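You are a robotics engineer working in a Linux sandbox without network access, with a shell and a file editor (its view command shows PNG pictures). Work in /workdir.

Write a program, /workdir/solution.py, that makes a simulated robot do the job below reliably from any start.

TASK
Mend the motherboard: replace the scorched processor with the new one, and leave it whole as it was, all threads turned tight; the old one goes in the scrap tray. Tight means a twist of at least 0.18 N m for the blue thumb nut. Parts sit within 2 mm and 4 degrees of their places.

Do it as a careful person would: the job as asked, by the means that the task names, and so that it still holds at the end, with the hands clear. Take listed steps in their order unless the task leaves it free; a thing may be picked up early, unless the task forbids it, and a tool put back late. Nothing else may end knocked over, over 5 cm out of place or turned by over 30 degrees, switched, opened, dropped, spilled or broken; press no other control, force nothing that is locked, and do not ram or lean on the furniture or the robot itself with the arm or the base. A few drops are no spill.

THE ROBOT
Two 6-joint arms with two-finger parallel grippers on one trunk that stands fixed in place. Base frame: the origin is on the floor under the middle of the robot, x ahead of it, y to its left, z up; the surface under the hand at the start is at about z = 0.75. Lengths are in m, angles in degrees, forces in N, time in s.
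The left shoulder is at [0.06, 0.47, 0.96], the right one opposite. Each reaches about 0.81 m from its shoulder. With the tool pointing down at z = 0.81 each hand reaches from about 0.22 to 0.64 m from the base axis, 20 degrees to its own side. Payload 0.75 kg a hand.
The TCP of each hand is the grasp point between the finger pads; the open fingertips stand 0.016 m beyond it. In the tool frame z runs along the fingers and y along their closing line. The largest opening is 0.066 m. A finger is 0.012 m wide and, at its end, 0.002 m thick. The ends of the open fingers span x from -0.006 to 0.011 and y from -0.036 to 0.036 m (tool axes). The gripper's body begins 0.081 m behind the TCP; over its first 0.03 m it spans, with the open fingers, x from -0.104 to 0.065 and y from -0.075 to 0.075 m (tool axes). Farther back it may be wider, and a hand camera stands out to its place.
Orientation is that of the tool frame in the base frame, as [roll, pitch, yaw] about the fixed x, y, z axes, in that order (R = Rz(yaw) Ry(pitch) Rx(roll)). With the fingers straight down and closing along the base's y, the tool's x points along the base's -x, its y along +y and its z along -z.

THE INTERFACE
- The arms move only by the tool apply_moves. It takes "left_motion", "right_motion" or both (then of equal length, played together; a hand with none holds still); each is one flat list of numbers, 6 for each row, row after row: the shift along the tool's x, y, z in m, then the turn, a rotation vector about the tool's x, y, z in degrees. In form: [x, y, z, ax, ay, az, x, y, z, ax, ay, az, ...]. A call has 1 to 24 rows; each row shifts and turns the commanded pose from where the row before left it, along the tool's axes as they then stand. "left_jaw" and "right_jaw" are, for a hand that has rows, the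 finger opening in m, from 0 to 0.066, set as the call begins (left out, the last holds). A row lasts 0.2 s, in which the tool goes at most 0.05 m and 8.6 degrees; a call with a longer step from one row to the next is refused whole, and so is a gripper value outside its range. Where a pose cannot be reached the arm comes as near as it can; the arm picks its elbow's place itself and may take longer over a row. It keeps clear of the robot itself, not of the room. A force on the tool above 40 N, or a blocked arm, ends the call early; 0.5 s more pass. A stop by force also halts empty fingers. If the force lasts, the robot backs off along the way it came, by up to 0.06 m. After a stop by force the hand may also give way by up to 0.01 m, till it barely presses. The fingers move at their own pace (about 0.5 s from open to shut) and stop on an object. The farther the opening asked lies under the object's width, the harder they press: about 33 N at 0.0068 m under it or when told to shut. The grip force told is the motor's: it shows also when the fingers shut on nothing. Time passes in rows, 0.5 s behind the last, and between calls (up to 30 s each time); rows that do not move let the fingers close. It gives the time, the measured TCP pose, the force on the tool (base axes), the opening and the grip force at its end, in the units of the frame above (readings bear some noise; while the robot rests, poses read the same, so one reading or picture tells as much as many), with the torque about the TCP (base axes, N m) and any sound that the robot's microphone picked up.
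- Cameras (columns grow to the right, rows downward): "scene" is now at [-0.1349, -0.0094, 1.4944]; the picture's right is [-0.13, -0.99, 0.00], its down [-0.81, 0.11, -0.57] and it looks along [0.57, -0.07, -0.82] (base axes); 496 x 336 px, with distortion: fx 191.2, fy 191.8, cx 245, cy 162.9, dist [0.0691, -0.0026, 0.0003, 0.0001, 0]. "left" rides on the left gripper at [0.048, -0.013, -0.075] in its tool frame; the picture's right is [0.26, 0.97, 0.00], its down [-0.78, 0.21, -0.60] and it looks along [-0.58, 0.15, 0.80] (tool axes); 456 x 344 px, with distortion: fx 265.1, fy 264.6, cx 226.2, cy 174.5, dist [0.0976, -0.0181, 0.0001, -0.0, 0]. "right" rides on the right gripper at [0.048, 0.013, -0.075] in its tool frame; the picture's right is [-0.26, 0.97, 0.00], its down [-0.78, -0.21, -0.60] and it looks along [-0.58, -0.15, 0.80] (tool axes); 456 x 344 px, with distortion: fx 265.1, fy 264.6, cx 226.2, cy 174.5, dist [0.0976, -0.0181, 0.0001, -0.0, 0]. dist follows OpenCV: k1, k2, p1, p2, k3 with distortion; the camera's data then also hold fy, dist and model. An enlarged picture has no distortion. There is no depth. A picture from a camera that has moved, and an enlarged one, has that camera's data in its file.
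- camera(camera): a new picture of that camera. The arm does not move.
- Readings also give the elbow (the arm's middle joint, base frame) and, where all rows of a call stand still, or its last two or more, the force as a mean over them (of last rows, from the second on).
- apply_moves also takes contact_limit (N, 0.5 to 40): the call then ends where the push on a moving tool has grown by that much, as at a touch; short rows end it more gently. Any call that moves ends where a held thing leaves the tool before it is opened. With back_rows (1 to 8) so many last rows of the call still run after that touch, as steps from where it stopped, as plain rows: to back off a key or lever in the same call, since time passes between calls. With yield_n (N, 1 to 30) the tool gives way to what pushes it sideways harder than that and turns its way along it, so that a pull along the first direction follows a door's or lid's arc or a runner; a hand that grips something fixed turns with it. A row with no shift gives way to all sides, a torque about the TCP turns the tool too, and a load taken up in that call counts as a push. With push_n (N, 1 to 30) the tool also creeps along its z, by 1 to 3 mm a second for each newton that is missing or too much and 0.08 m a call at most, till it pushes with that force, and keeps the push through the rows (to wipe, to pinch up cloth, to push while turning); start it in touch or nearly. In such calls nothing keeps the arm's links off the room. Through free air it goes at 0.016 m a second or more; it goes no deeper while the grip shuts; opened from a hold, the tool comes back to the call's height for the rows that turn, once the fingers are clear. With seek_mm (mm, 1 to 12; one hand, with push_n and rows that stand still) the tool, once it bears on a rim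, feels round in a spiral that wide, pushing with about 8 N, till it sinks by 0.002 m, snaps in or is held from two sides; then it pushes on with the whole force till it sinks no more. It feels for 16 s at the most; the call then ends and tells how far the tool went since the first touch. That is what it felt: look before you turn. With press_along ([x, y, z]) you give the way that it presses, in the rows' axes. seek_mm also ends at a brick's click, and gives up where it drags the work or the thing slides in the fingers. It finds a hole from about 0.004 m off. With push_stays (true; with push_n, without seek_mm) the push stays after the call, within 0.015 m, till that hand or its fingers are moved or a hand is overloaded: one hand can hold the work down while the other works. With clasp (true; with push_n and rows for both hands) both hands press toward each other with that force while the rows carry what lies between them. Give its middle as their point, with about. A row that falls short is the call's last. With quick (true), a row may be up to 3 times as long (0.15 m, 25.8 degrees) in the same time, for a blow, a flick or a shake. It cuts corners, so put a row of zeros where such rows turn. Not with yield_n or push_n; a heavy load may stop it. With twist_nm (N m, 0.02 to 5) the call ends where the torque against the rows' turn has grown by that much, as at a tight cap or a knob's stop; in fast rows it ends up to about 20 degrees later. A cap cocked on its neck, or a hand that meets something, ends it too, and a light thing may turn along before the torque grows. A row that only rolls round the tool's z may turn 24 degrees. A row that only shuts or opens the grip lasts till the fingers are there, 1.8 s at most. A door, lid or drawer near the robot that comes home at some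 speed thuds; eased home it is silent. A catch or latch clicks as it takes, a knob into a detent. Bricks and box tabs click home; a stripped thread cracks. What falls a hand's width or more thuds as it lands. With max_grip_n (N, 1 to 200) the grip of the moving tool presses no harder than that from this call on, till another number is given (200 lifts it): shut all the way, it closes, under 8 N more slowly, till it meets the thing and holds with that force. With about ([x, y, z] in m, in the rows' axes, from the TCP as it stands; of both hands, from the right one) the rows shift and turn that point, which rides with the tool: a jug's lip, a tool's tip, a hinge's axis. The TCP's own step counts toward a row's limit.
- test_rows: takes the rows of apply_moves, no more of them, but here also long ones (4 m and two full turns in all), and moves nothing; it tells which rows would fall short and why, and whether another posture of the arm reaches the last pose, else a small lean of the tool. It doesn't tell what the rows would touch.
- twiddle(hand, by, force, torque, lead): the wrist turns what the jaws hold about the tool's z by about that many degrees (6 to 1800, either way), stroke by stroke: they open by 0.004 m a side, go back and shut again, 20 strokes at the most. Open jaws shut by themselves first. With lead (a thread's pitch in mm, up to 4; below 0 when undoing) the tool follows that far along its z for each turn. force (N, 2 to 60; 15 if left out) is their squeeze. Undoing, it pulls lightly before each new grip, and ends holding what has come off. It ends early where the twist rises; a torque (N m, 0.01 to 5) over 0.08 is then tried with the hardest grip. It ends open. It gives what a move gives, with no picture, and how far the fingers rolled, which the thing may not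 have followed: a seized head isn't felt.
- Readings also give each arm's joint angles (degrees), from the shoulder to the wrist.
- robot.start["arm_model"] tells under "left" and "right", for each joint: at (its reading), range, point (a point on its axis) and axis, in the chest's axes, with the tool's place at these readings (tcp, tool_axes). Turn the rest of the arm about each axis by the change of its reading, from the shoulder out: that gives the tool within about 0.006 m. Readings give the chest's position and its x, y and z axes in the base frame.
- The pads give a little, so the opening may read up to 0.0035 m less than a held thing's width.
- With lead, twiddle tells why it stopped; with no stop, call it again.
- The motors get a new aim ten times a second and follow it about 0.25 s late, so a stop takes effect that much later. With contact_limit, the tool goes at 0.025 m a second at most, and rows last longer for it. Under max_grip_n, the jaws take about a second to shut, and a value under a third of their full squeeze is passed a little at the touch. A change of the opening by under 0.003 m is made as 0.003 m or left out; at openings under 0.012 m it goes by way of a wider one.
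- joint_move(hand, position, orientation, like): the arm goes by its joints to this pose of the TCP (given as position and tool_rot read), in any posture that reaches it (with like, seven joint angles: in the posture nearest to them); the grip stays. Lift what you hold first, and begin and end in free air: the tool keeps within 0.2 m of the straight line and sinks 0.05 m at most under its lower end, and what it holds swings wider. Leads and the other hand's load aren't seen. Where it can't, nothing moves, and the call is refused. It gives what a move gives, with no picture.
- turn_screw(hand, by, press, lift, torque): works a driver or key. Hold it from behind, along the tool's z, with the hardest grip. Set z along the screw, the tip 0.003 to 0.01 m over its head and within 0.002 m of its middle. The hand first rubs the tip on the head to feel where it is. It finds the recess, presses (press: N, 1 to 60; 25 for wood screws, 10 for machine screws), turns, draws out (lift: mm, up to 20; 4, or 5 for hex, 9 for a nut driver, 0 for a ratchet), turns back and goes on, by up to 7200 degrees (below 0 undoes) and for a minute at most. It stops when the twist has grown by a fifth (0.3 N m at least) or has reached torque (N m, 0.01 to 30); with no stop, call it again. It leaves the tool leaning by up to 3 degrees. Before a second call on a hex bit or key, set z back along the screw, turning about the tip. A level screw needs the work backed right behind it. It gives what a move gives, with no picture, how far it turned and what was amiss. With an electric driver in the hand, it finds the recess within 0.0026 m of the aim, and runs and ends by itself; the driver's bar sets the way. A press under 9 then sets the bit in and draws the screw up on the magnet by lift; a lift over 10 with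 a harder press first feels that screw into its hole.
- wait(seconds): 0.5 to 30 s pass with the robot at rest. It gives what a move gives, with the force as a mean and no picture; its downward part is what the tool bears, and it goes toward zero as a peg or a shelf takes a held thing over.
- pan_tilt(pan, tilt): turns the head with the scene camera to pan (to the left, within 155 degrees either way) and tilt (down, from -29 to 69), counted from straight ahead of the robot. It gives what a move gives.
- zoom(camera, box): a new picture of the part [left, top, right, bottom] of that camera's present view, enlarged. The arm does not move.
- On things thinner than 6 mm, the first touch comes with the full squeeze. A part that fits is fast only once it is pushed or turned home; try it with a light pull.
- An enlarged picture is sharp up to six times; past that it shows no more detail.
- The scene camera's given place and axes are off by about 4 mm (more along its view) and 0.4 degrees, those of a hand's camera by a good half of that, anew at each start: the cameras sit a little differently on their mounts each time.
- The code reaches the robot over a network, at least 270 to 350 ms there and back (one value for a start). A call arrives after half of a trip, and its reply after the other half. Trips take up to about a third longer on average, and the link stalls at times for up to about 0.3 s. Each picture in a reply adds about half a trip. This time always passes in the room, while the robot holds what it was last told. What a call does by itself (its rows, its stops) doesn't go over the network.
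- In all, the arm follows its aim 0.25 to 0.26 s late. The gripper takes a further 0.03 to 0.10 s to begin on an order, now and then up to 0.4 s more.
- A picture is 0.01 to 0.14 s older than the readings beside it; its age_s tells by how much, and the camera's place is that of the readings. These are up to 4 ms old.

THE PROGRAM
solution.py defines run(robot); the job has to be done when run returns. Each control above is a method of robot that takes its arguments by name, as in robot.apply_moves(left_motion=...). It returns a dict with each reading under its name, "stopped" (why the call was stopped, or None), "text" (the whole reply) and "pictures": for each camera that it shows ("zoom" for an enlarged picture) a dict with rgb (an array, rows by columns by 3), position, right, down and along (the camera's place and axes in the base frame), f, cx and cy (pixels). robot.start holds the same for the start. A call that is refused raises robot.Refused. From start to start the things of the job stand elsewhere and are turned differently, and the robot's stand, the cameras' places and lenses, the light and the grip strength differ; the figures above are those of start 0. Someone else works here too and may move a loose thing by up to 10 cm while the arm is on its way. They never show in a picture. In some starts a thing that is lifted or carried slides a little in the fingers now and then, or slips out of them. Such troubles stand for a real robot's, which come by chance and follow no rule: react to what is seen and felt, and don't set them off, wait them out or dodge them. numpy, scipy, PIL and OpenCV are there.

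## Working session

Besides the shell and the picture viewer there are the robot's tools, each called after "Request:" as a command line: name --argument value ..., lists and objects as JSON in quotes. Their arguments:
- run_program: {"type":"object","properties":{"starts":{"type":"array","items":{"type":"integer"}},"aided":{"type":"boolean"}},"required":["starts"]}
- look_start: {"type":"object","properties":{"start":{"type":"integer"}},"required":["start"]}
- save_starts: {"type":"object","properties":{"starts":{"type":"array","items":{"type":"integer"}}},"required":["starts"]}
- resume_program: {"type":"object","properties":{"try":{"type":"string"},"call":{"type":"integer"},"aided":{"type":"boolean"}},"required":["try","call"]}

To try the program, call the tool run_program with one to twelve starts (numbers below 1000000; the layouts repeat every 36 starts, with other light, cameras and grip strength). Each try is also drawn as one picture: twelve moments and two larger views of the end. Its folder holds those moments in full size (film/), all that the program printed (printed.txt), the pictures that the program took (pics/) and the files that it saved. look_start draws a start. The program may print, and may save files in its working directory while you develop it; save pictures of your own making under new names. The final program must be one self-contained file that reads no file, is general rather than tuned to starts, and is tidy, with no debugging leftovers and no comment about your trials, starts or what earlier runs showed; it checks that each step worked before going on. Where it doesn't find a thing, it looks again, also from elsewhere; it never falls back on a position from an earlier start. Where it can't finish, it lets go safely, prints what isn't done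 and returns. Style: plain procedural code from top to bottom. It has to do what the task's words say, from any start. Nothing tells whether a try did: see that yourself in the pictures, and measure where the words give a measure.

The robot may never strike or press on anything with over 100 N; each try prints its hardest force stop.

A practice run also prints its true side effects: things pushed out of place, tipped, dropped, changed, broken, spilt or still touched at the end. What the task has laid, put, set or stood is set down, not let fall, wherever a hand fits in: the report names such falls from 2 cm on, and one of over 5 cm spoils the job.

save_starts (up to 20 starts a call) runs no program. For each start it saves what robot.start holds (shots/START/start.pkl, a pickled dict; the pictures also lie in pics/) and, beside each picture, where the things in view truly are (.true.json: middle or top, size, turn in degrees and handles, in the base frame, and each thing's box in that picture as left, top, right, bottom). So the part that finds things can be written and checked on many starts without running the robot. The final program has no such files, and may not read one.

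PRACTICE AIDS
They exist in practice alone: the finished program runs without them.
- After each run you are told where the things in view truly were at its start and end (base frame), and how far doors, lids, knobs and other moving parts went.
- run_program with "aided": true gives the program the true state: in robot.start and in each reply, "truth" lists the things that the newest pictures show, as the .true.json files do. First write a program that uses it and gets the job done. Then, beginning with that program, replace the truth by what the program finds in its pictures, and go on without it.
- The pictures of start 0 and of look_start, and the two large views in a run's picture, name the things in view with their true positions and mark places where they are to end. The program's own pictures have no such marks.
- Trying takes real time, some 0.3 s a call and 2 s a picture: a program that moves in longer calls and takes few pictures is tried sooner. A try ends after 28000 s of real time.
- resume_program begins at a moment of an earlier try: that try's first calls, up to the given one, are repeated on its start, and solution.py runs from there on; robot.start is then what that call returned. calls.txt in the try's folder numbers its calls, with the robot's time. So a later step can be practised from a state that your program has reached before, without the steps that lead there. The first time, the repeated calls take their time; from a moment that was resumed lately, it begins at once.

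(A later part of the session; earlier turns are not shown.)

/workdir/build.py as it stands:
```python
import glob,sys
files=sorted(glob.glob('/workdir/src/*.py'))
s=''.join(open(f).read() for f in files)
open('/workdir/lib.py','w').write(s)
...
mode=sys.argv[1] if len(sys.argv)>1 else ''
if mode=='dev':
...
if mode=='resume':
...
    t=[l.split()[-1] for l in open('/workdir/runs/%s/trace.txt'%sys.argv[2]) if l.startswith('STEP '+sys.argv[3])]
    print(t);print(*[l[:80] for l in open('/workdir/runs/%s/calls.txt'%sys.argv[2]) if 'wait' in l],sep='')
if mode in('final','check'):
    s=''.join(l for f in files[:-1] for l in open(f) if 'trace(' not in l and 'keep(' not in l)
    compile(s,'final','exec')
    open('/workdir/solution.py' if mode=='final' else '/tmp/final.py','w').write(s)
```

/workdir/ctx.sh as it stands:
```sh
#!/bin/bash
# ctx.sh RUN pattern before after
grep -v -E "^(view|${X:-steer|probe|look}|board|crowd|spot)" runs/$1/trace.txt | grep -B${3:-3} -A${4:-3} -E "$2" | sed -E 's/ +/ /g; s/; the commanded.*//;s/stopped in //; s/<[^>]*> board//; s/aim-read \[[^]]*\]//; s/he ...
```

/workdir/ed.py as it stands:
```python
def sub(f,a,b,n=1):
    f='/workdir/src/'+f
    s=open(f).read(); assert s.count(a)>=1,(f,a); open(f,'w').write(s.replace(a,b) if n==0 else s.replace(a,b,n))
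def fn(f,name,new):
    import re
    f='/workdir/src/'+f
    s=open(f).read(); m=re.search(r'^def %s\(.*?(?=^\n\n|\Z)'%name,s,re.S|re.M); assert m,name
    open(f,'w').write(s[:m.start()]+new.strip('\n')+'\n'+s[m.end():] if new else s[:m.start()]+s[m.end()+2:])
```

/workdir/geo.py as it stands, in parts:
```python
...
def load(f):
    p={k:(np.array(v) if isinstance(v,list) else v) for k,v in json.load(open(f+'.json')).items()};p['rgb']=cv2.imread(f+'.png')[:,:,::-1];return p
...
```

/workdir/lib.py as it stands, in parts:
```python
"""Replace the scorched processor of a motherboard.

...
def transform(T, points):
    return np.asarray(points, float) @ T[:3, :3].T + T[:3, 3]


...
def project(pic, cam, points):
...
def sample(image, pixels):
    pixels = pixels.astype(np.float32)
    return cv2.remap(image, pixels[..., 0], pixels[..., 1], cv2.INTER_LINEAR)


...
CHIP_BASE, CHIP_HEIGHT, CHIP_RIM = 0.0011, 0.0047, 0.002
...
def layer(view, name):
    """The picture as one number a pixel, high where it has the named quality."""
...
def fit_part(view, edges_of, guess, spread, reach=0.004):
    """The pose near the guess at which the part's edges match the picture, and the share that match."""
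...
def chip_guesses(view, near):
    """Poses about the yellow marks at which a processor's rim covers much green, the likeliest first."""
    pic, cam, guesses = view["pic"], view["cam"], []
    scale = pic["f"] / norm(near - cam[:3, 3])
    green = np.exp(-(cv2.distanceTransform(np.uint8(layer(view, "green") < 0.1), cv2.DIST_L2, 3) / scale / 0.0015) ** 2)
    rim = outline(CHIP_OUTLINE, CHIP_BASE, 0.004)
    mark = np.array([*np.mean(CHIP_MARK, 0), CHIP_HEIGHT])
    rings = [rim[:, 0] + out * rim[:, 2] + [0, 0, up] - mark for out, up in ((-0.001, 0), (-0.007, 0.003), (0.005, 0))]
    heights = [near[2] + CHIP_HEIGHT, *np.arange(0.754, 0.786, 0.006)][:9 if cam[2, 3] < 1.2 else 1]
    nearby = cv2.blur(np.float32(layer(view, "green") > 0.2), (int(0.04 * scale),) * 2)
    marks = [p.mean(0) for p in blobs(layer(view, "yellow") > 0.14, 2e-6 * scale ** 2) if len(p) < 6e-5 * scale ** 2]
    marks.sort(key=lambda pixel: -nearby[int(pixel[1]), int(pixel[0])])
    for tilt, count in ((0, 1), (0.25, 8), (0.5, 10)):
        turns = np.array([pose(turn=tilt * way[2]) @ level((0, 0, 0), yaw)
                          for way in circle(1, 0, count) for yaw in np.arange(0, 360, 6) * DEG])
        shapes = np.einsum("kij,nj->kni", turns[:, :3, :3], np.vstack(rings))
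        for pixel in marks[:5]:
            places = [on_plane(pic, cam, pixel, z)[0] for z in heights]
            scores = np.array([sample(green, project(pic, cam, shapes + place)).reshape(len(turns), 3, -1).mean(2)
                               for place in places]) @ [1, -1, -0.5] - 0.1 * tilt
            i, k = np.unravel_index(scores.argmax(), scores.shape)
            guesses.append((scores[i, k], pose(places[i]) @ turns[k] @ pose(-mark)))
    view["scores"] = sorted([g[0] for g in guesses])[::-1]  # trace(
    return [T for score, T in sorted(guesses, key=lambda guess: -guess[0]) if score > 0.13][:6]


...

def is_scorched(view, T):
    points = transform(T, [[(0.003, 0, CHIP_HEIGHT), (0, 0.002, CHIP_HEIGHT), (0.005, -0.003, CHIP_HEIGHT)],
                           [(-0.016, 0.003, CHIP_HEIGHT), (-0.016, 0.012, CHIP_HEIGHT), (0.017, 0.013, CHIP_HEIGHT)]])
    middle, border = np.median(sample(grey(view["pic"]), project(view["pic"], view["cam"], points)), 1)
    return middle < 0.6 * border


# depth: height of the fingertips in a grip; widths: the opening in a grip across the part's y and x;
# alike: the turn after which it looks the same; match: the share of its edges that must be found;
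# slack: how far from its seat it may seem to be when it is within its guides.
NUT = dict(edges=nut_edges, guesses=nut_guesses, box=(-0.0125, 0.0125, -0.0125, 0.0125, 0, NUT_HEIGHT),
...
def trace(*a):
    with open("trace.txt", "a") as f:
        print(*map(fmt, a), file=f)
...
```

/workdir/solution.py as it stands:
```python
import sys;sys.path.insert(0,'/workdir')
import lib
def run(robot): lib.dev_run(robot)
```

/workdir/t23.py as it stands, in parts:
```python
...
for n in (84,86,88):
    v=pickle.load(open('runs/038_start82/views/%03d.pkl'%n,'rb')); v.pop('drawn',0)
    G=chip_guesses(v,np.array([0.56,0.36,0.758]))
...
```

View /workdir/pics/m1.png

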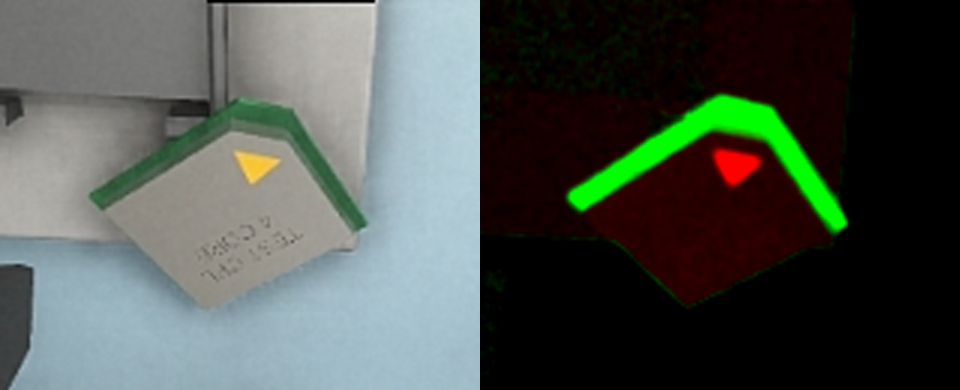

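```bash
cd /workdir && python3 - <<'EOF'
from ed import sub,fn
sub('d_things.py','len(p) < 6e-5 * scale','len(p) < 2e-4 * scale')
fn('d_things.py','is_scorched','''
def is_scorched(view, T):
    """Whether much of the lid is brown or dark."""
    lid = [[(x, y, CHIP_HEIGHT) for x in np.linspace(-0.017, 0.017, 18) for y in np.linspace(-0.014, 0.014, 15)
            if x + y > -0.012]]
    pixels = project(view["pic"], view["cam"], transform(T, lid))
    light, yellow = (sample(layer(view, name), pixels) for name in ("grey", "yellow"))
    view["burnt"] = np.mean((light < 0.85 * np.percentile(light, 85)) & (yellow > np.percentile(yellow, 15) + 0.08))  # trace(
    return np.mean((light < 0.85 * np.percentile(light, 85)) & (yellow > np.percentile(yellow, 15) + 0.08)) > 0.08
''')
EOF
python3 build.py; cat > t24.py <<'EOF'
from lib import *
import lib,sys,re,glob
lib.trace=lambda *a:None
S=[0.006,0.006,0.006,0.15,0.15,0.15]
for run in sorted(sum((glob.glob('runs/%s*'%r) for r in sys.argv[1:]),[])):
    L=open(run+'/trace.txt').read().split('\n');out=[];burn={'new':[],'sco':[]}
    for i,l in enumerate(L):
        if l.startswith('see') and 'processor' in l:
            n=int(L[i-1].split()[1]);v=pickle.load(open(run+'/views/%03d.pkl'%n,'rb'))
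            if 'fixed' not in v or len(out)>9: continue
            m=re.search(r'<(\S+) (\S+) (\S+) yaw (\S+)',l); near=(v['cam']@inv(v['mount']))[:3,3]*[1,1,0]+[0,0,0.758]
            F=[fit_part(v,chip_edges,g,S) for g in chip_guesses(v,near)[:4]]
            T,s=max(F,key=lambda f:f[1],default=(None,0))
            if T is not None: is_scorched(v,T)
            out.append('%s%d:%.2f/%.2f%s b%.2f'%(l[4],n,float(l.split()[3]),s,'' if not m or T is None or norm(T[:3,3]*1e3-np.array(m.groups()[:3],float))<3 else '!',v.get('burnt',-1)))
    print(run[5:],' '.join(out).replace('0.','.'))
EOF
python3 t24.py 037 038
```

```text
037_start37 s56:.90/.90 b.43 n73:.80/.81 b.00 n85:.99/.99 b.00
037_start40 s56:.96/.96 b.46 s70:.85/.82 b.47 n86:.96/.97 b.00 n98:.99/.99 b.00
037_start41 s56:.99/.99 b.46 s70:.92/.92 b.41 n85:.86/.87 b.00 n92:.91/.91 b.00
037_start43 s65:.98/.98 b.43 n82:.89/.91 b.00 n94:.99/.99 b.00
037_start44 s62:.96/.97 b.43 n79:.96/.96 b.00 n86:.91/.90 b.00 n98:.80/.80 b.00 n110:.81/.84 b.00 n122:.84/.85 b.00 n134:.78/.78 b.00 n142:.79/.79 b.00 n154:.73/.73 b.00 n166:.79/.79 b.00
037_start47 s68:.89/.90 b.41 n85:.80/.80 b.00 n97:.98/.98 b.00
037_start49 s62:.88/.88 b.40 s76:.99/.99 b.36 n91:.84/.84 b.00 n103:1.00/1.00 b.00
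037_start57 s75:.94/.94 b.33 s89:.76/.76 b.42 n104:.89/.89 b.00 n116:.99/.99 b.00
037_start59 s63:.93/.93 b.48 n81:.80/.80 b.00
037_start61 s76:.86/.86 b.47 n93:.86/.86 b.00 n105:.80/.89 b.00
037_start66 s63:.86/.88 b.47 s77:.92/.92 b.45 s85:.97/.97 b.47 s90:.00/.44 b.00 s93:.95/.99 b.47 n108:.92/.92 b.00 n120:.90/.89 b.00
037_start68 s68:.96/.96 b.42 s82:.85/.90 b.45 n97:.95/.95 b.00
038_start80 s65:.96/.96 b.47 s79:.93/.93 b.40 n94:.97/.97 b.00 n106:.99/.99 b.00
038_start81 s56:.95/.95 b.40 n73:.86/.85 b.00 n85:.99/.99 b.00
038_start82 s56:.98/.98 b.35 s70:.93/.93 b.39 n86:.00/.79 b.00 n88:.00/.85 b.00 n92:.00/.78 b.44 n94:.53/.97! b.41 n99:.00/.70 b.44 n103:.00/.81 b.00 n105:.00/.89 b.00 n109:.60/.76 b.46
038_start86 s56:.86/.86 b.41 n73:.84/.84 b.00 n78:.92/.92 b.00
038_start88 s56:.89/.90 b.47 s70:.98/.99 b.47 n85:.79/.79 b.00
038_start89 s56:.93/.93 b.40 s70:.81/.81 b.41 n85:.75/.75 b.00 n97:.92/.93 b.00
038_start90 s56:.95/.95 b.44 s70:.81/.81 b.44 n85:.84/.84 b.00 n97:.96/.96 b.00
038_start91 s56:.97/.98 b.40 n73:.69/.69 b.00 n80:.73/.73 b.00
038_start92 s56:.96/.96 b.46 s70:.80/.80 b.41 s77:.76/.76 b.41 n92:.97/.98 b.00 n100:.90/.90 b.00
038_start94 s56:.93/.93 b.47 n73:.96/.97 b.00
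038_start96 s56:.98/.98 b.40 s70:1.00/1.00 b.49 n85:.78/.78 b.00
038_start97 s84:.86/.87 b.47 n101:.86/.87 b.00 n113:.91/.91 b.00
```

```bash
cd /workdir && cat runs/03[78]*/trace.txt | grep "^see" | sed -E 's/(first|second) thumb //; s/heat //; s/(new|scorched) //' | awk '{b=int($3*20)/20; c[$2" "b]++} END{for(k in c) print k,c[k]}' | sort -k1,1 -k2,2n | awk '{if($1!=p)printf "\n%s:",$1; p=$1; printf " %s(%s)",$2,$3}'; echo; for x in 038_start86 038_start91 037_start41; do ./ctx.sh $x "PICK new" 2 4 | head -8 | cut -c1-100; echo; done; ./ctx.sh 037_start59 "STEP 5" 0 8;  ./ctx.sh 037_start61 "STEP 6" 0 7
```

```text
nut: 0(1) 0.7(2) 0.75(4) 0.8(16) 0.85(63) 0.9(217) 0.95(204) 1(19)
processor: 0(21) 0.5(1) 0.55(12) 0.65(4) 0.7(3) 0.75(23) 0.8(61) 0.85(81) 0.9(122) 0.95(243) 1(96)
sink: 0(5) 0.55(4) 0.6(12) 0.65(39) 0.7(49) 0.75(52) 0.8(80) 0.85(87) 0.9(74) 0.95(15)
see new  0.8443  <-231.6 9.5 755.5 yaw 146.9 tilt 11.7> hand [-18.93 -3.07 90.64]
BRING new  19.9 6.543 3.075 True
PICK new  left 0 13
see new  0.75  <-275.1 -35.2 752.3 yaw 176.9 tilt 1.6> hand [-6.84 59.18 23.11]
see new  0.9222  <-281.9 -40.1 751.1 yaw 176.1 tilt 2.6> hand [-10.84 -3.6 94.79]
BRING new  16.24 0.9156 3.073 True
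PICK new  left 0 16
see new  0.973  <-278.6 -37.5 753.7 yaw 176.3 tilt 0.6> hand [10.5 -2.51 24.83]

see new  0.6875  <-232.9 127.3 772.2 yaw -125.1 tilt 30.7> hand [-10.69 -10.93 79.12]
BRING new  26.18 24.39 0.7823 True
PICK new  left 2 13
see new  0.8912  <-231.5 130.3 773.2 yaw -126.3 tilt 30.3> hand [ 4.06 -0.29 25.91]
see new  0.8776  <-231.3 130.5 773.0 yaw -126.3 tilt 30.0> hand [ 2.74 -1.12 16.42]
see new  0.8305  <-227.4 146.4 765.8 yaw -108.3 tilt 26.5> hand [-15.84 6.95 1.19]
see new  0.7344  <-229.3 144.7 760.6 yaw -107.2 tilt 27.7> hand [-13.51 2.09 90.78]
BRING new  84.45 78.44 0.7824 True

see new  0.8639  <-182.0 94.2 768.0 yaw 178.0 tilt 23.5> hand [-15.24 -0.34 81.29]
BRING new  10.25 7.939 0.6356 True
PICK new  left 2 10
see new  0.9796  <-178.6 92.8 768.9 yaw 177.2 tilt 23.4> hand [ 2.56 -0.16 25.47]
see new  0.9048  <-178.5 93.0 768.8 yaw 177.3 tilt 23.3> hand [ 2.65 0.71 17.36]
see new  0
see new  0.9116  <-158.9 88.9 757.6 yaw 169.0 tilt 16.0> hand [-26.55 -17.13 90.62]
BRING new  65.31 64.13 0.6356 True

STEP 5 put the sink back 736.6
see sink 0.9211  <-267.7 31.4 750.8 yaw 18.1 tilt 1.2> hand [-21.65 -0.35 95.78]
BRING sink 3.742 0.2586 3.742 True
PICK sink left 0 7
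see sink 0
see sink 0
see sink 0.7849  <-344.2 44.7 748.6 yaw 16.2 tilt 0.4> hand [-24.33 15.8 94.64]
BRING sink 3.761 0.4681 3.761 True
PICK sink left 0 7
STEP 6 tighten the s 1155
see first  1  <-160.6 -73.5 750.2 yaw 24.3 tilt 5.0> hand [-18.17 -3.12 97.15]
PICK first  left 0 19
see first  0
see first  0.8923  <-226.9 -69.4 748.2 yaw 175.5 tilt 4.8> hand [32.55 42.61 98.7 ]
PICK first  left 0 19
see first  0.975  <-229.6 -69.9 748.8 yaw -38.2 tilt 1.5> hand [13.6 -2.54 37.32]
see first  0.9375  <-231.5 -70.9 746.4 yaw -44.0 tilt 1.2> hand [ 9.98 -1.69 28.97]
```

```bash
cd /workdir && X=NONE W=120 ./ctx.sh 038_start97 "UNSCREW left" 0 70 | tail -42 | grep -v look
```

```text
 turns 1.67 t 147.1 [-66.99 0.4 795.55]  roll 71 F [-10.9, 18.9, -2.1] [-0.11, -0.35, -0.13] 0.0244 33.3 
steer [-1.4 2.1 -3.4|0.3 0.3 -0.1] [-0.78 1.59 0.33] 156.1
steer [-1.7 2.1 -7.4|0.1 0.3 -0.0] [-0.47 0.75 0.21] 157.8
steer [-0.4 1.2 0.7|-0.1 -0.1 0.1] [-0.77 1.33 0.97] 159.4
 shut t 160.9 [-65.81 -1.77 793.46]  roll -72 F [13.8, -10.3, -0.1] [0.44, 0.31, -0.09] 0.0244 33.5 
 turns 2.00 t 165.6 [-61.93 -0.38 801.43]  roll 74 F [-0.5, 1.1, 1.0] [-0.16, -0.12, -0.15] 0.0244 32.6 
steer [-0.6 -4.2 8.1|-0.9 -0.5 0.1] [ 3.74 -0.12 -0.52] 171.7
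steer [-0.5 -4.2 7.9|-0.9 -0.4 -0.1] [ 3.72 -0.35 -1.47] 173.5
steer [-0.3 -4.3 7.8|-1.0 -0.2 0.2] [ 3.64 -0.55 -0.44] 175.4
 shut t 176.7 [-70.74 0.7 786.89]  roll -74 F [-6.1, 5.4, -7.6] [-0.24, -0.45, 0.07] 0.0244 32.5 
 turns 2.34 t 181.4 [-67.38 2.66 794.88]  roll 71 F [-11.6, 19.8, -5.3] [-0.21, -0.44, -0.15] 0.0244 33.5 
steer [0.3 1.0 -0.5|0.0 0.3 0.1] [-1.03 0.32 0.63] 195.5
steer [0.0 0.7 -6.4|0.2 0.0 -0.0] [-0.4 -1.34 -0.27] 198.6
steer [-0.6 0.2 -0.3|-0.1 0.1 -0.1] [ 0.25 0.5 -0.3 ] 200.3
 shut t 201.8 [-66.06 -0.4 794.9 ]  roll -72 F [2.8, -4.2, 0.0] [0.04, -0.16, 0.0] 0.0244 32.5 
 turns 2.67 t 206.4 [-60.89 -1.35 802.96]  roll 74 F [-4.6, 5.3, 0.2] [-0.02, -0.25, -0.06] 0.0244 33.1 
steer [-1.5 -5.5 7.6|-1.1 -0.3 0.1] [ 5.49 -0.56 -1.25] 212.8
steer [-1.3 -5.6 7.5|-0.9 -0.4 -0.1] [ 5.5 -0.83 -2.14] 214.7
steer [-1.2 -5.7 7.5|-1.0 -0.3 0.1] [ 5.44 -0.93 -1.37] 216.5
 shut t 217.7 [-72.15 1.62 787.68]  roll -74 F [-17.9, 17.6, -10.9] [-0.32, -0.35, 0.08] 0.0244 33 
 turns 3.01 t 222.4 [-66.92 1.67 795. ]  roll 71 F [2.6, -1.9, 1.6] [0.26, -0.09, 0.08] 0.0244 32.6 
steer [-0.0 1.3 -5.3|0.2 0.5 0.3] [-0.97 -0.59 1.46] 231
steer [0.1 2.3 -2.6|0.3 0.3 0.1] [-2.02 0.85 1.17] 232.7
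steer [0.5 -0.5 0.1|-0.5 0.1 -0.2] [ 0.09 -0.67 -1.05] 234.3
 shut t 235.8 [-66.96 -0.87 795.3 ]  roll -72 F [3.0, -2.1, 0.0] [-0.16, 0.0, 0.03] 0.0244 32.9 
 turns 3.34 t 240.5 [-60.61 -1.96 802.85]  roll 74 F [7.2, -12.1, 4.9] [0.34, 0.4, 0.11] 0.0244 32.9 
steer [-0.9 -6.7 8.2|-1.2 -0.5 0.1] [ 6.04 -1.63 -1.63] 246.6
steer [-1.0 -6.6 8.2|-1.3 -0.4 0.1] [ 6.04 -1.5 -1.58] 248.5
steer [-1.1 -6.5 8.3|-1.0 -0.4 -0.1] [ 6.06 -1.32 -2.12] 250.4
 shut t 251.6 [-72.88 1.6 787.27]  roll -73 F [0.1, 2.0, -6.2] [-0.25, -0.19, -0.03] 0.0244 33.4 
 turns 3.68 t 256.4 [-67.2 0.57 795.08]  roll 71 F [-11.5, 18.2, -3.0] [0.02, -0.4, -0.14] 0.0244 32.7 
steer [-1.3 3.8 -9.5|0.6 0.8 -0.1] [-2.17 1.12 0.42] 265
steer [0.1 1.8 -4.0|0.3 0.2 0.0] [-1.52 0.12 0.53] 266.8
steer [-0.6 0.7 -4.4|-0.1 0.4 0.1] [-0.08 -0.27 0.39] 268.4
```

```bash
cd /workdir && ls && wc -l src/*.py && cat build.py
```

```text
X.pkl
Xf.pkl
__pycache__
bm.py
build.py
ctx.sh
ed.py
geo.py
kin.py
layouts.pkl
lib.py
lint.py
mont.py
obs.pkl
ov.sh
pics
plot.py
reach.py
rect.py
runs
shots
solution.py
src
start0
summ.py
t1.py
t10.py
t11.py
t12.py
t13.py
t14.py
t15.py
t16.py
t17.py
t18.py
t19.py
t2.py
t20.py
t21.py
t22.py
t23.py
t24.py
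t3.py
t4.py
t5.py
t6.py
t7.py
t8.py
t9.py
tr.sh
views.pkl
vis.py
vw.py
  221 src/a_base.py
  192 src/b_board.py
  352 src/c_arm.py
  196 src/d_things.py
  317 src/e_handling.py
  210 src/f_nuts.py
  110 src/g_job.py
   63 src/z_dev.py
 1661 total
import glob,sys
files=sorted(glob.glob('/workdir/src/*.py'))
s=''.join(open(f).read() for f in files)
open('/workdir/lib.py','w').write(s)
STUB="import sys;sys.path.insert(0,'/workdir')\nimport lib\n"
mode=sys.argv[1] if len(sys.argv)>1 else ''
if mode=='dev':
    open('/workdir/solution.py','w').write(STUB+'def run(robot): lib.dev_run(robot)\n')
if mode=='resume':
    open('/workdir/solution.py','w').write(STUB+'def run(robot): lib.dev_run(robot,%r,%s,%s)\n'%('/workdir/runs/%s/s%s.pkl'%(sys.argv[2],sys.argv[3]),sys.argv[3],sys.argv[4] if len(sys.argv)>4 else 99))
    t=[l.split()[-1] for l in open('/workdir/runs/%s/trace.txt'%sys.argv[2]) if l.startswith('STEP '+sys.argv[3])]
    print(t);print(*[l[:80] for l in open('/workdir/runs/%s/calls.txt'%sys.argv[2]) if 'wait' in l],sep='')
if mode in('final','check'):
    s=''.join(l for f in files[:-1] for l in open(f) if 'trace(' not in l and 'keep(' not in l)
    compile(s,'final','exec')
    open('/workdir/solution.py' if mode=='final' else '/tmp/final.py','w').write(s)
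```

```bash
cd /workdir && cat src/a_base.py src/b_board.py
```

```text
"""Replace the scorched processor of a motherboard.

The joint readings are too rough for this work, so each hand finds its true pose from the
speckled print of the circuit board, which the head camera photographs first.
Poses are 4x4 matrices; lengths are in m and angles in rad.
"""
import cv2
import numpy as np
from numpy.linalg import inv, norm
from scipy.optimize import least_squares
from scipy.spatial.transform import Rotation

DEG = np.pi / 180
TABLE_Z = 0.75

# The board's frame: origin under the socket, x along the studs, y toward the ports.
PCB_Z = 0.7686
PCB = (-0.1, 0.1, -0.095, 0.085, PCB_Z, PCB_Z)
SCREWS = np.array([[x, y, PCB_Z + 0.0009] for x in (-0.09, 0.09) for y in (-0.085, 0.075)])
LABEL = np.array([-0.06, -0.08, PCB_Z])
STUD_X = 0.0665
STUD_TOP = 0.794
NUT_TOP = 0.801
FITTINGS = [(-0.069, 0.069, -0.068, -0.052, PCB_Z, 0.772), (-0.05, 0.046, 0.042, 0.064, PCB_Z, 0.778),
            (-0.067, 0.071, 0.066, 0.081, PCB_Z, 0.779), (-0.03, 0.03, -0.026, 0.026, PCB_Z, 0.778)]
COOLER = [(-0.03, 0.03, -0.027, 0.027, 0.779, 0.814), (-0.077, 0.077, -0.012, 0.012, 0.783, 0.786),
          (-0.077, -0.055, -0.011, 0.011, 0.786, NUT_TOP), (0.055, 0.077, -0.011, 0.011, 0.786, NUT_TOP)]

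# "Tool" poses have the tool's axes, but their origin lies midway between the ends of the fingers.
TIPS = np.array([[1, 0, 0, 0.0044], [0, 1, 0, 0], [0, 0, 1, 0.016], [0, 0, 0, 1.0]])
REAL_JOINTS = [0, 1, 3, 4, 5, 6]


# ---------------------------------------------------------------- geometry

def pose(shift=(0, 0, 0), turn=(0, 0, 0)):
    T = np.eye(4)
    T[:3, :3] = cv2.Rodrigues(np.array(turn, float))[0]
    T[:3, 3] = shift
    return T


def level(position, yaw):
    return pose(position, (0, 0, yaw))


def raised(T, height):
    return pose((0, 0, height)) @ T


def transform(T, points):
    return np.asarray(points, float) @ T[:3, :3].T + T[:3, 3]


def turn_of(T):
    return Rotation.from_matrix(T[:3, :3]).as_rotvec()


def yaw_of(T):
    return np.arctan2(T[1, 0] - T[0, 1], T[0, 0] + T[1, 1])


def tilt_of(T):
    return np.arccos(np.clip(T[2, 2], -1, 1))


def wrap(angle):
    return (angle + np.pi) % (2 * np.pi) - np.pi


def gap(A, B):
    """Shift and turn, in the outer axes, that lead from pose A to pose B."""
    return np.r_[B[:3, 3] - A[:3, 3], turn_of(B[:3, :3] @ A[:3, :3].T)]


def apart(A, B):
    """About how far a point 0.1 m from the origin moves between two poses."""
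    return norm(gap(A, B) * [1, 1, 1, 0.1, 0.1, 0.1])


def nudged(T, step):
    """The inverse of gap: nudged(A, gap(A, B)) is B."""
    U = pose(turn=step[3:]) @ T
    U[:3, 3] = T[:3, 3] + step[:3]
    return U


def hand_down(point, heading, lean=0.0):
    """Tool pose with its camera looking along heading and its fingers leaning out that way."""
    return level(point, heading) @ pose(turn=(0, np.pi - lean, 0))


def heading_of(T):
    return np.arctan2(-T[0, 1], T[1, 1])


# ---------------------------------------------------------------- pictures

def stated_pose(pic):
    T = pose(pic["position"])
    T[:3, :3] = Rotation.from_matrix(np.column_stack([pic["right"], pic["down"], pic["along"]])).as_matrix()
    return T


def project(pic, cam, points):
    Q = transform(inv(cam), points)
    z = np.maximum(Q[..., 2], 1e-3)
    x, y = Q[..., 0] / z, Q[..., 1] / z
    k = pic.get("dist", np.zeros(5))
    r2 = np.minimum(x * x + y * y, 2.0)
    s = 1 + k[0] * r2 + k[1] * r2 * r2
    u = x * s + 2 * k[2] * x * y + k[3] * (r2 + 2 * x * x)
    v = y * s + 2 * k[3] * x * y + k[2] * (r2 + 2 * y * y)
    return np.stack([pic["cx"] + pic["f"] * u, pic["cy"] + pic.get("fy", pic["f"]) * v], -1)


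def rays(pic, cam, pixels):
    K = np.array([[pic["f"], 0, pic["cx"]], [0, pic.get("fy", pic["f"]), pic["cy"]], [0, 0, 1.0]])
    dist = np.asarray(pic.get("dist", np.zeros(5)), float)
    n = cv2.undistortPoints(np.array(pixels, float).reshape(-1, 1, 2), K, dist).reshape(-1, 2)
    return np.column_stack([n, np.ones(len(n))]) @ cam[:3, :3].T


def on_plane(pic, cam, pixels, z):
    d = rays(pic, cam, pixels)
    return cam[:3, 3] + d * ((z - cam[2, 3]) / d[:, 2])[:, None]


def sample(image, pixels):
    pixels = pixels.astype(np.float32)
    return cv2.remap(image, pixels[..., 0], pixels[..., 1], cv2.INTER_LINEAR)


def from_above(pic, cam, image, middle, half, step):
    """The image as it lies on the level square round `middle`; columns follow x and rows y."""
    g = np.arange(-half, half + step / 2, step)
    x, y = np.meshgrid(g, g)
    return sample(image, project(pic, cam, np.stack([x, y, 0 * x], -1) + middle))


def grey(pic):
    return pic["rgb"].astype(np.float32) @ np.float32([0.3, 0.59, 0.11])


def peak(scores):
    """Sub-pixel place and height of the best score; height 0 if it lies on the border."""
    _, best, _, (x, y) = cv2.minMaxLoc(scores)
    if not (0 < x < scores.shape[1] - 1 and 0 < y < scores.shape[0] - 1):
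        return np.array([x, y], float), 0.0
    a, b, c = np.array([scores[y, x - 1:x + 2], scores[y - 1:y + 2, x]]).T
    return np.array([x, y]) + 0.5 * (a - c) / np.minimum(a - 2 * b + c, -1e-9), best


def box_points(box, grow=0.0):
    return np.array([[x, y, z] for x in np.linspace(box[0] - grow, box[1] + grow, 5)
                     for y in (box[2] - grow, box[3] + grow) for z in box[4:]])


def hull_mask(pic, cam, solids):
    mask = np.zeros(pic["rgb"].shape[:2], np.uint8)
    for points in solids:
        pixels = np.clip(project(pic, cam, points), -5000, 5000).round().astype(np.int32)
        cv2.fillConvexPoly(mask, cv2.convexHull(pixels), 1)
    return mask


def blobs(mask, least):
    """Pixels (column, row) of each patch of the mask that has at least so many, largest first."""
    count, labels, stats, _ = cv2.connectedComponentsWithStats(mask.astype(np.uint8))
    order = sorted(range(1, count), key=lambda i: -stats[i, 4])
    return [np.argwhere(labels == i)[:, ::-1] for i in order if stats[i, 4] >= least]


def solve_pose(residuals, start, prior, spread):
    """The pose near `start` with the least residuals, held to `prior` within the six spreads."""
    def cost(step):
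        T = nudged(start, step)
        r = residuals(T)
        return np.r_[r / (1 + r * r) ** 0.33, gap(prior, T) / spread]
    fit = least_squares(cost, np.zeros(6), x_scale=[1e-3] * 3 + [1e-2] * 3, max_nfev=25, ftol=1e-4)
    return nudged(start, fit.x)


def blueness(pic):
    """Above 0 on the blue of the thumb nuts."""
    r, g, b = cv2.split(cv2.GaussianBlur(pic["rgb"].astype(np.float32), (0, 0), 0.7))
    return (b - 0.5 * (r + g)) / (b + 60) - 0.29


def polyline(corners, spacing, trim=0.0):
    """Points along a chain of corners, with its direction at each."""
    points, directions = [], []
    for a, b in zip(np.asarray(corners, float)[:-1], np.asarray(corners, float)[1:]):
        length = norm(b - a)
        for s in np.linspace(trim, length - trim, max(2, round(length / spacing))):
            points.append(a + (b - a) * s / length)
            directions.append((b - a) / length)
    return np.array(points), np.array(directions)


def edge_normals(pic, cam, points, directions, outward):
    """Pixels of edge points, and the edge's normals there, pointing out of the thing."""
    pixels = project(pic, cam, points)
    normals = (project(pic, cam, points + 1e-4 * directions) - pixels)[:, ::-1] * [1, -1]
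    side = np.sign(((project(pic, cam, points + 1e-4 * outward) - pixels) * normals).sum(1))
    return pixels, normals * (side / np.maximum(norm(normals, axis=1), 1e-12))[:, None]


def find_edges(image, pixels, normals, reach):
    """Along each normal, the pixel at which the image falls most steeply, and how steeply."""
    steps = np.arange(-reach - 1.5, reach + 1.6, 0.5)
    line = pixels[:, None] + steps[:, None] * normals[:, None]
    profile = sum(sample(image, line + s * normals[:, None, ::-1] * [1, -1]) for s in (-1, 0, 1)) / 3
    fall = profile[:, :-4] - profile[:, 4:]
    steps, rows = steps[2:-2], np.arange(len(pixels))
    best = (fall * (1 - 0.3 * (steps / (reach + 1)) ** 2))[:, 1:-1].argmax(1) + 1
    a, b, c = (fall[rows, best + k] for k in (-1, 0, 1))
    offset = steps[best] + np.clip(0.25 * (a - c) / np.minimum(a - 2 * b + c, -1e-9), -0.5, 0.5)
    found = pixels + offset[:, None] * normals
    inside = ((found > 4) & (found < np.array(image.shape[1::-1]) - 5)).all(1)
    return found, b * inside


# ---------------------------------------------------------------- the board as a landmark

MAP_STEP, MAP_HALF = 0.0005, 0.13
MATCH_STAGES = [(28, 44, 2.2, 5.0), (16, 8, 1.2, 2.0), (12, 4, 1.0, 1.2)]


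def enlarged(robot, camera, whole, cam, points):
    """A new, enlarged picture of that part of a camera's whole picture which holds the points."""
    pixels, size = project(whole, cam, points), np.array(whole["rgb"].shape[1::-1])
    low = np.clip(pixels.min(0), 0, size - 30)
    high = np.clip(pixels.max(0), low + 20, size)
    return robot.zoom(camera=camera, box=[*low.tolist(), *high.tolist()])["pictures"]["zoom"]


def scene_zoom(world, points):
    return enlarged(world["robot"], "scene", world["overview"], world["eye"], points)


def find_blue(pic, cam, z):
    """Middles of the nut-sized blue things whose middle is at height z."""
    found = []
    for pixels in blobs(cv2.morphologyEx(np.uint8(blueness(pic) > 0), cv2.MORPH_OPEN, np.ones((3, 3))), 12):
        middle = on_plane(pic, cam, pixels.mean(0), z)[0]
        if 0.00028 < len(pixels) * (transform(inv(cam), middle)[2] / pic["f"]) ** 2 < 0.0011:
            found.append(middle)
    return found


def board_from_nuts(pic, cam):
    nuts = find_blue(pic, cam, NUT_TOP - 0.0075)
    pairs = [(a, b) for a in nuts for b in nuts if abs(norm(a - b) - 2 * STUD_X) < 0.008]
    boards = [level([*(a + b)[:2] / 2, 0], np.arctan2(*(b - a)[1::-1])) for a, b in pairs]
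    return max(boards, default=None,
               key=lambda B: from_above(pic, inv(B) @ cam, grey(pic), LABEL, 0.005, 0.001).mean()
               - from_above(pic, inv(B) @ cam, grey(pic), LABEL * [-0.5, 1, 1], 0.005, 0.001).mean())


def view_from_screws(pic, cam):
    """The head camera's pose in the board's frame, refined on the four corner screws."""
    step = 0.00025
    radius = np.hypot(*np.mgrid[-16:17, -16:17]) * step
    ring = cv2.GaussianBlur(np.float32((radius > 0.0013) & (radius < 0.0028)), (0, 0), 1.5)
    seen = []
    for screw in SCREWS:
        patch = from_above(pic, cam, grey(pic), screw, 40 * step, step)
        place, score = peak(cv2.matchTemplate(patch, ring, cv2.TM_CCOEFF_NORMED))
        if score < 0.4:
            return None
        seen.append(project(pic, cam, screw + [*(place - 24) * step, 0]))
    cam = solve_pose(lambda T: (project(pic, T, SCREWS) - seen).ravel() / 0.15,
                     cam, cam, [0.05, 0.05, 0.005, 0.007, 0.007, 0.05])
    return cam if np.abs(project(pic, cam, SCREWS) - seen).max() < 0.8 else None


def speck_map(world, view, cam):
    """The small bright marks of the board seen from above, and where they are in plain view."""
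    pic = view["pic"]
    hidden = view["hidden"] | hull_mask(pic, cam, [box_points(box, 0.001) for box in world["raised"]])
    layers = np.dstack([cv2.GaussianBlur(grey(pic), (0, 0), 0.6), np.float32(1 - hidden)])
    top, free = cv2.split(from_above(pic, cam, layers, (0, 0, PCB_Z), MAP_HALF, MAP_STEP))
    return cv2.morphologyEx(top, cv2.MORPH_TOPHAT, np.ones((9, 9))) * (free > 0.99), free > 0.99


def match_specks(world, view, cam, size, reach, blur):
    """Points of the board's print and the pixels at which this view shows them."""
    known, known_free = world["specks"]
    seen, seen_free = speck_map(world, view, cam)
    free = known_free & seen_free
    known, seen = (cv2.GaussianBlur(m * (free | (reach > 20)), (0, 0), blur) for m in (known, seen))
    zero, span, wide = round(MAP_HALF / MAP_STEP), np.arange(-size, size + 1), size + reach
    points, shifts = [], []
    for i in range(zero - 180 + size, zero + 161 - size, size * 2 // 3):
        for j in range(zero - 190 + size, zero + 191 - size, size * 2 // 3):
            window = np.s_[i - size:i + size + 1, j - size:j + size + 1]
            patch = known[window]
            if free[window].mean() < 0.5 or patch.std() < 2.5:
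                continue
            area = seen[i - wide:i + wide + 1, j - wide:j + wide + 1]
            place, score = peak(cv2.matchTemplate(area, patch, cv2.TM_CCOEFF_NORMED))
            if score > (0.4 if reach > 20 else 0.65):
                w = np.maximum(patch - patch.mean(), 0) ** 2
                middle = np.array([j + w.sum(0) @ span / w.sum(), i + w.sum(1) @ span / w.sum()])
                points.append([*(middle - zero) * MAP_STEP, PCB_Z])
                shifts.append([*(place - reach) * MAP_STEP, 0])
    points, shifts = np.reshape(points, (-1, 3)), np.reshape(shifts, (-1, 3))
    return points, project(view["pic"], cam, points + shifts)


def match_board(world, view, cam, guess, spread, stages):
    """The camera's pose in the board's frame, and how many patches of the print agree with it."""
    pic = view["pic"]
    for size, reach, blur, tolerance in stages:
        points, pixels = match_specks(world, view, cam, size, reach, blur)
        if len(points) < 4:
            return cam, 0
        now = project(pic, cam, points)
        slopes = np.stack([(project(pic, nudged(cam, s / 100), points) - now) * 100 for s in np.diag(spread)], -1)
        picks = np.random.default_rng(0).integers(len(points), size=(300, 4))
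        picks[:100, 1:] = picks[:100, :1]
        A, b = slopes[picks].reshape(300, 8, 6), (pixels - now)[picks].reshape(300, 8, 1)
        At = A.transpose(0, 2, 1)
        tries = np.linalg.solve(At @ A + tolerance * np.eye(6), At @ b)[..., 0]
        agree = norm(np.einsum("nij,kj->kni", slopes, tries) - (pixels - now), axis=2) < tolerance
        good = agree[np.argmax(agree.sum(1) - 0.2 * (tries ** 2).sum(1))]
        if good.sum() < 3:
            return cam, 0
        cam = solve_pose(lambda T: (project(pic, T, points[good]) - pixels[good]).ravel() / (0.6 * tolerance),
                         cam, guess, spread)
    return cam, good.sum() * (good.mean() > 0.6)


def camera_from_board(world, view, search):
    """A hand camera's true pose, or None; with search, the view's own may be several degrees off."""
    guess = inv(world["board"]) @ view["cam"]
    spread = [0.01] * 3 + [3 * DEG] * 3 if search else [0.003] * 3 + [0.3 * DEG, 0.3 * DEG, DEG]
    tries = [(guess, MATCH_STAGES[1:]), (guess, MATCH_STAGES)]
    if search:
        tries += [(nudged(guess, [0, 0, 0, 0.08 * np.cos(a), 0.08 * np.sin(a), 0]), MATCH_STAGES)
                  for a in np.arange(6) * np.pi / 3]
    for start, stages in tries:
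        cam, count = match_board(world, view, start, guess, spread, stages)
        if count >= 8 and apart(start, cam) > 0.002:
            cam, count = match_board(world, view, cam, guess, spread, MATCH_STAGES[1:])
        view["count"] = count  # trace(
        if count >= (70 if search else 20):
            return world["board"] @ cam
    return None


def search_board(world):
    """Roughly where the dark rectangle of the board is now."""
    step, half = 0.002, 0.25
    pic = scene_zoom(world, box_points((-half, half, -half, half, PCB_Z, PCB_Z)) + world["board"][:3, 3])
    y, x = np.mgrid[-55:56, -55:56] * step
    shape = np.float32((x > PCB[0]) & (x < PCB[1]) & (y > PCB[2]) & (y < PCB[3]))
    dark, options = -np.log(cv2.GaussianBlur(grey(pic), (0, 0), 1) + 20), []
    for turn in np.arange(-75, 76) * DEG:
        board = world["board"] @ level((0, 0, 0), turn)
        top = from_above(pic, inv(board) @ world["eye"], dark, (0, 0, PCB_Z), half, step)
        place, score = peak(cv2.matchTemplate(top, shape, cv2.TM_CCOEFF_NORMED))
        options.append((score, board @ pose([*(place + 55) * step - half, 0])))
    trace("search_board", *max(options, key=lambda option: option[0]))
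    return max(options, key=lambda option: option[0])[1]


def map_board(world, board, extend=False):
    """Photograph the board from the head at about this place and note where exactly it is.

    The first picture becomes the map of its print; with extend, what shows now is added to the map.
    """
    view = dict(pic=scene_zoom(world, transform(board, box_points(PCB, 0.004))), hidden=0)
    cam = view_from_screws(view["pic"], inv(board) @ world["eye"])
    keep(None, dict(view, cam=cam))
    if cam is None:
        return False
    seen, free = speck_map(world, view, cam)
    if "specks" in world:
        known, known_free = world["specks"]
        if extend:
            world["specks"] = np.where(known_free, known, seen), known_free | free
        middle = on_plane(view["pic"], world["eye"], project(view["pic"], cam, (0, 0, PCB_Z)), PCB_Z)[0]
        trace("board", gap(world["board"], level(middle * [1, 1, 0], yaw_of(world["eye"] @ inv(cam)))))
        world["board"] = level(middle * [1, 1, 0], yaw_of(world["eye"] @ inv(cam)))
    else:
        world.update(board=board, eye=board @ cam, specks=(seen, free))
    return True


def track_board(world, extend=False):
    if not map_board(world, world["board"], extend):
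        board = search_board(world)
        if not map_board(world, board, extend) and apart(board, world["board"]) > 0.005:
            world["board"] = board


def find_board(world):
    robot = world["robot"]
    world["raised"] = FITTINGS + COOLER
    for pan, tilt in ((0, 52), (0, 46), (20, 52), (-20, 52)):
        robot.pan_tilt(pan=pan, tilt=tilt)
        robot.wait(seconds=0.5)
        world["overview"] = robot.camera(camera="scene")["pictures"]["scene"]
        eye = world["eye"] = stated_pose(world["overview"])
        area = transform(level((0, 0, 0), pan * DEG), box_points((0.22, 0.7, -0.45, 0.45, TABLE_Z, TABLE_Z)))
        board = board_from_nuts(scene_zoom(world, area), eye)
        if board is not None:
            board = board_from_nuts(scene_zoom(world, transform(board, box_points(PCB))), eye)
        if board is not None and map_board(world, board):
            return
    raise RuntimeError("the motherboard was not found")
```

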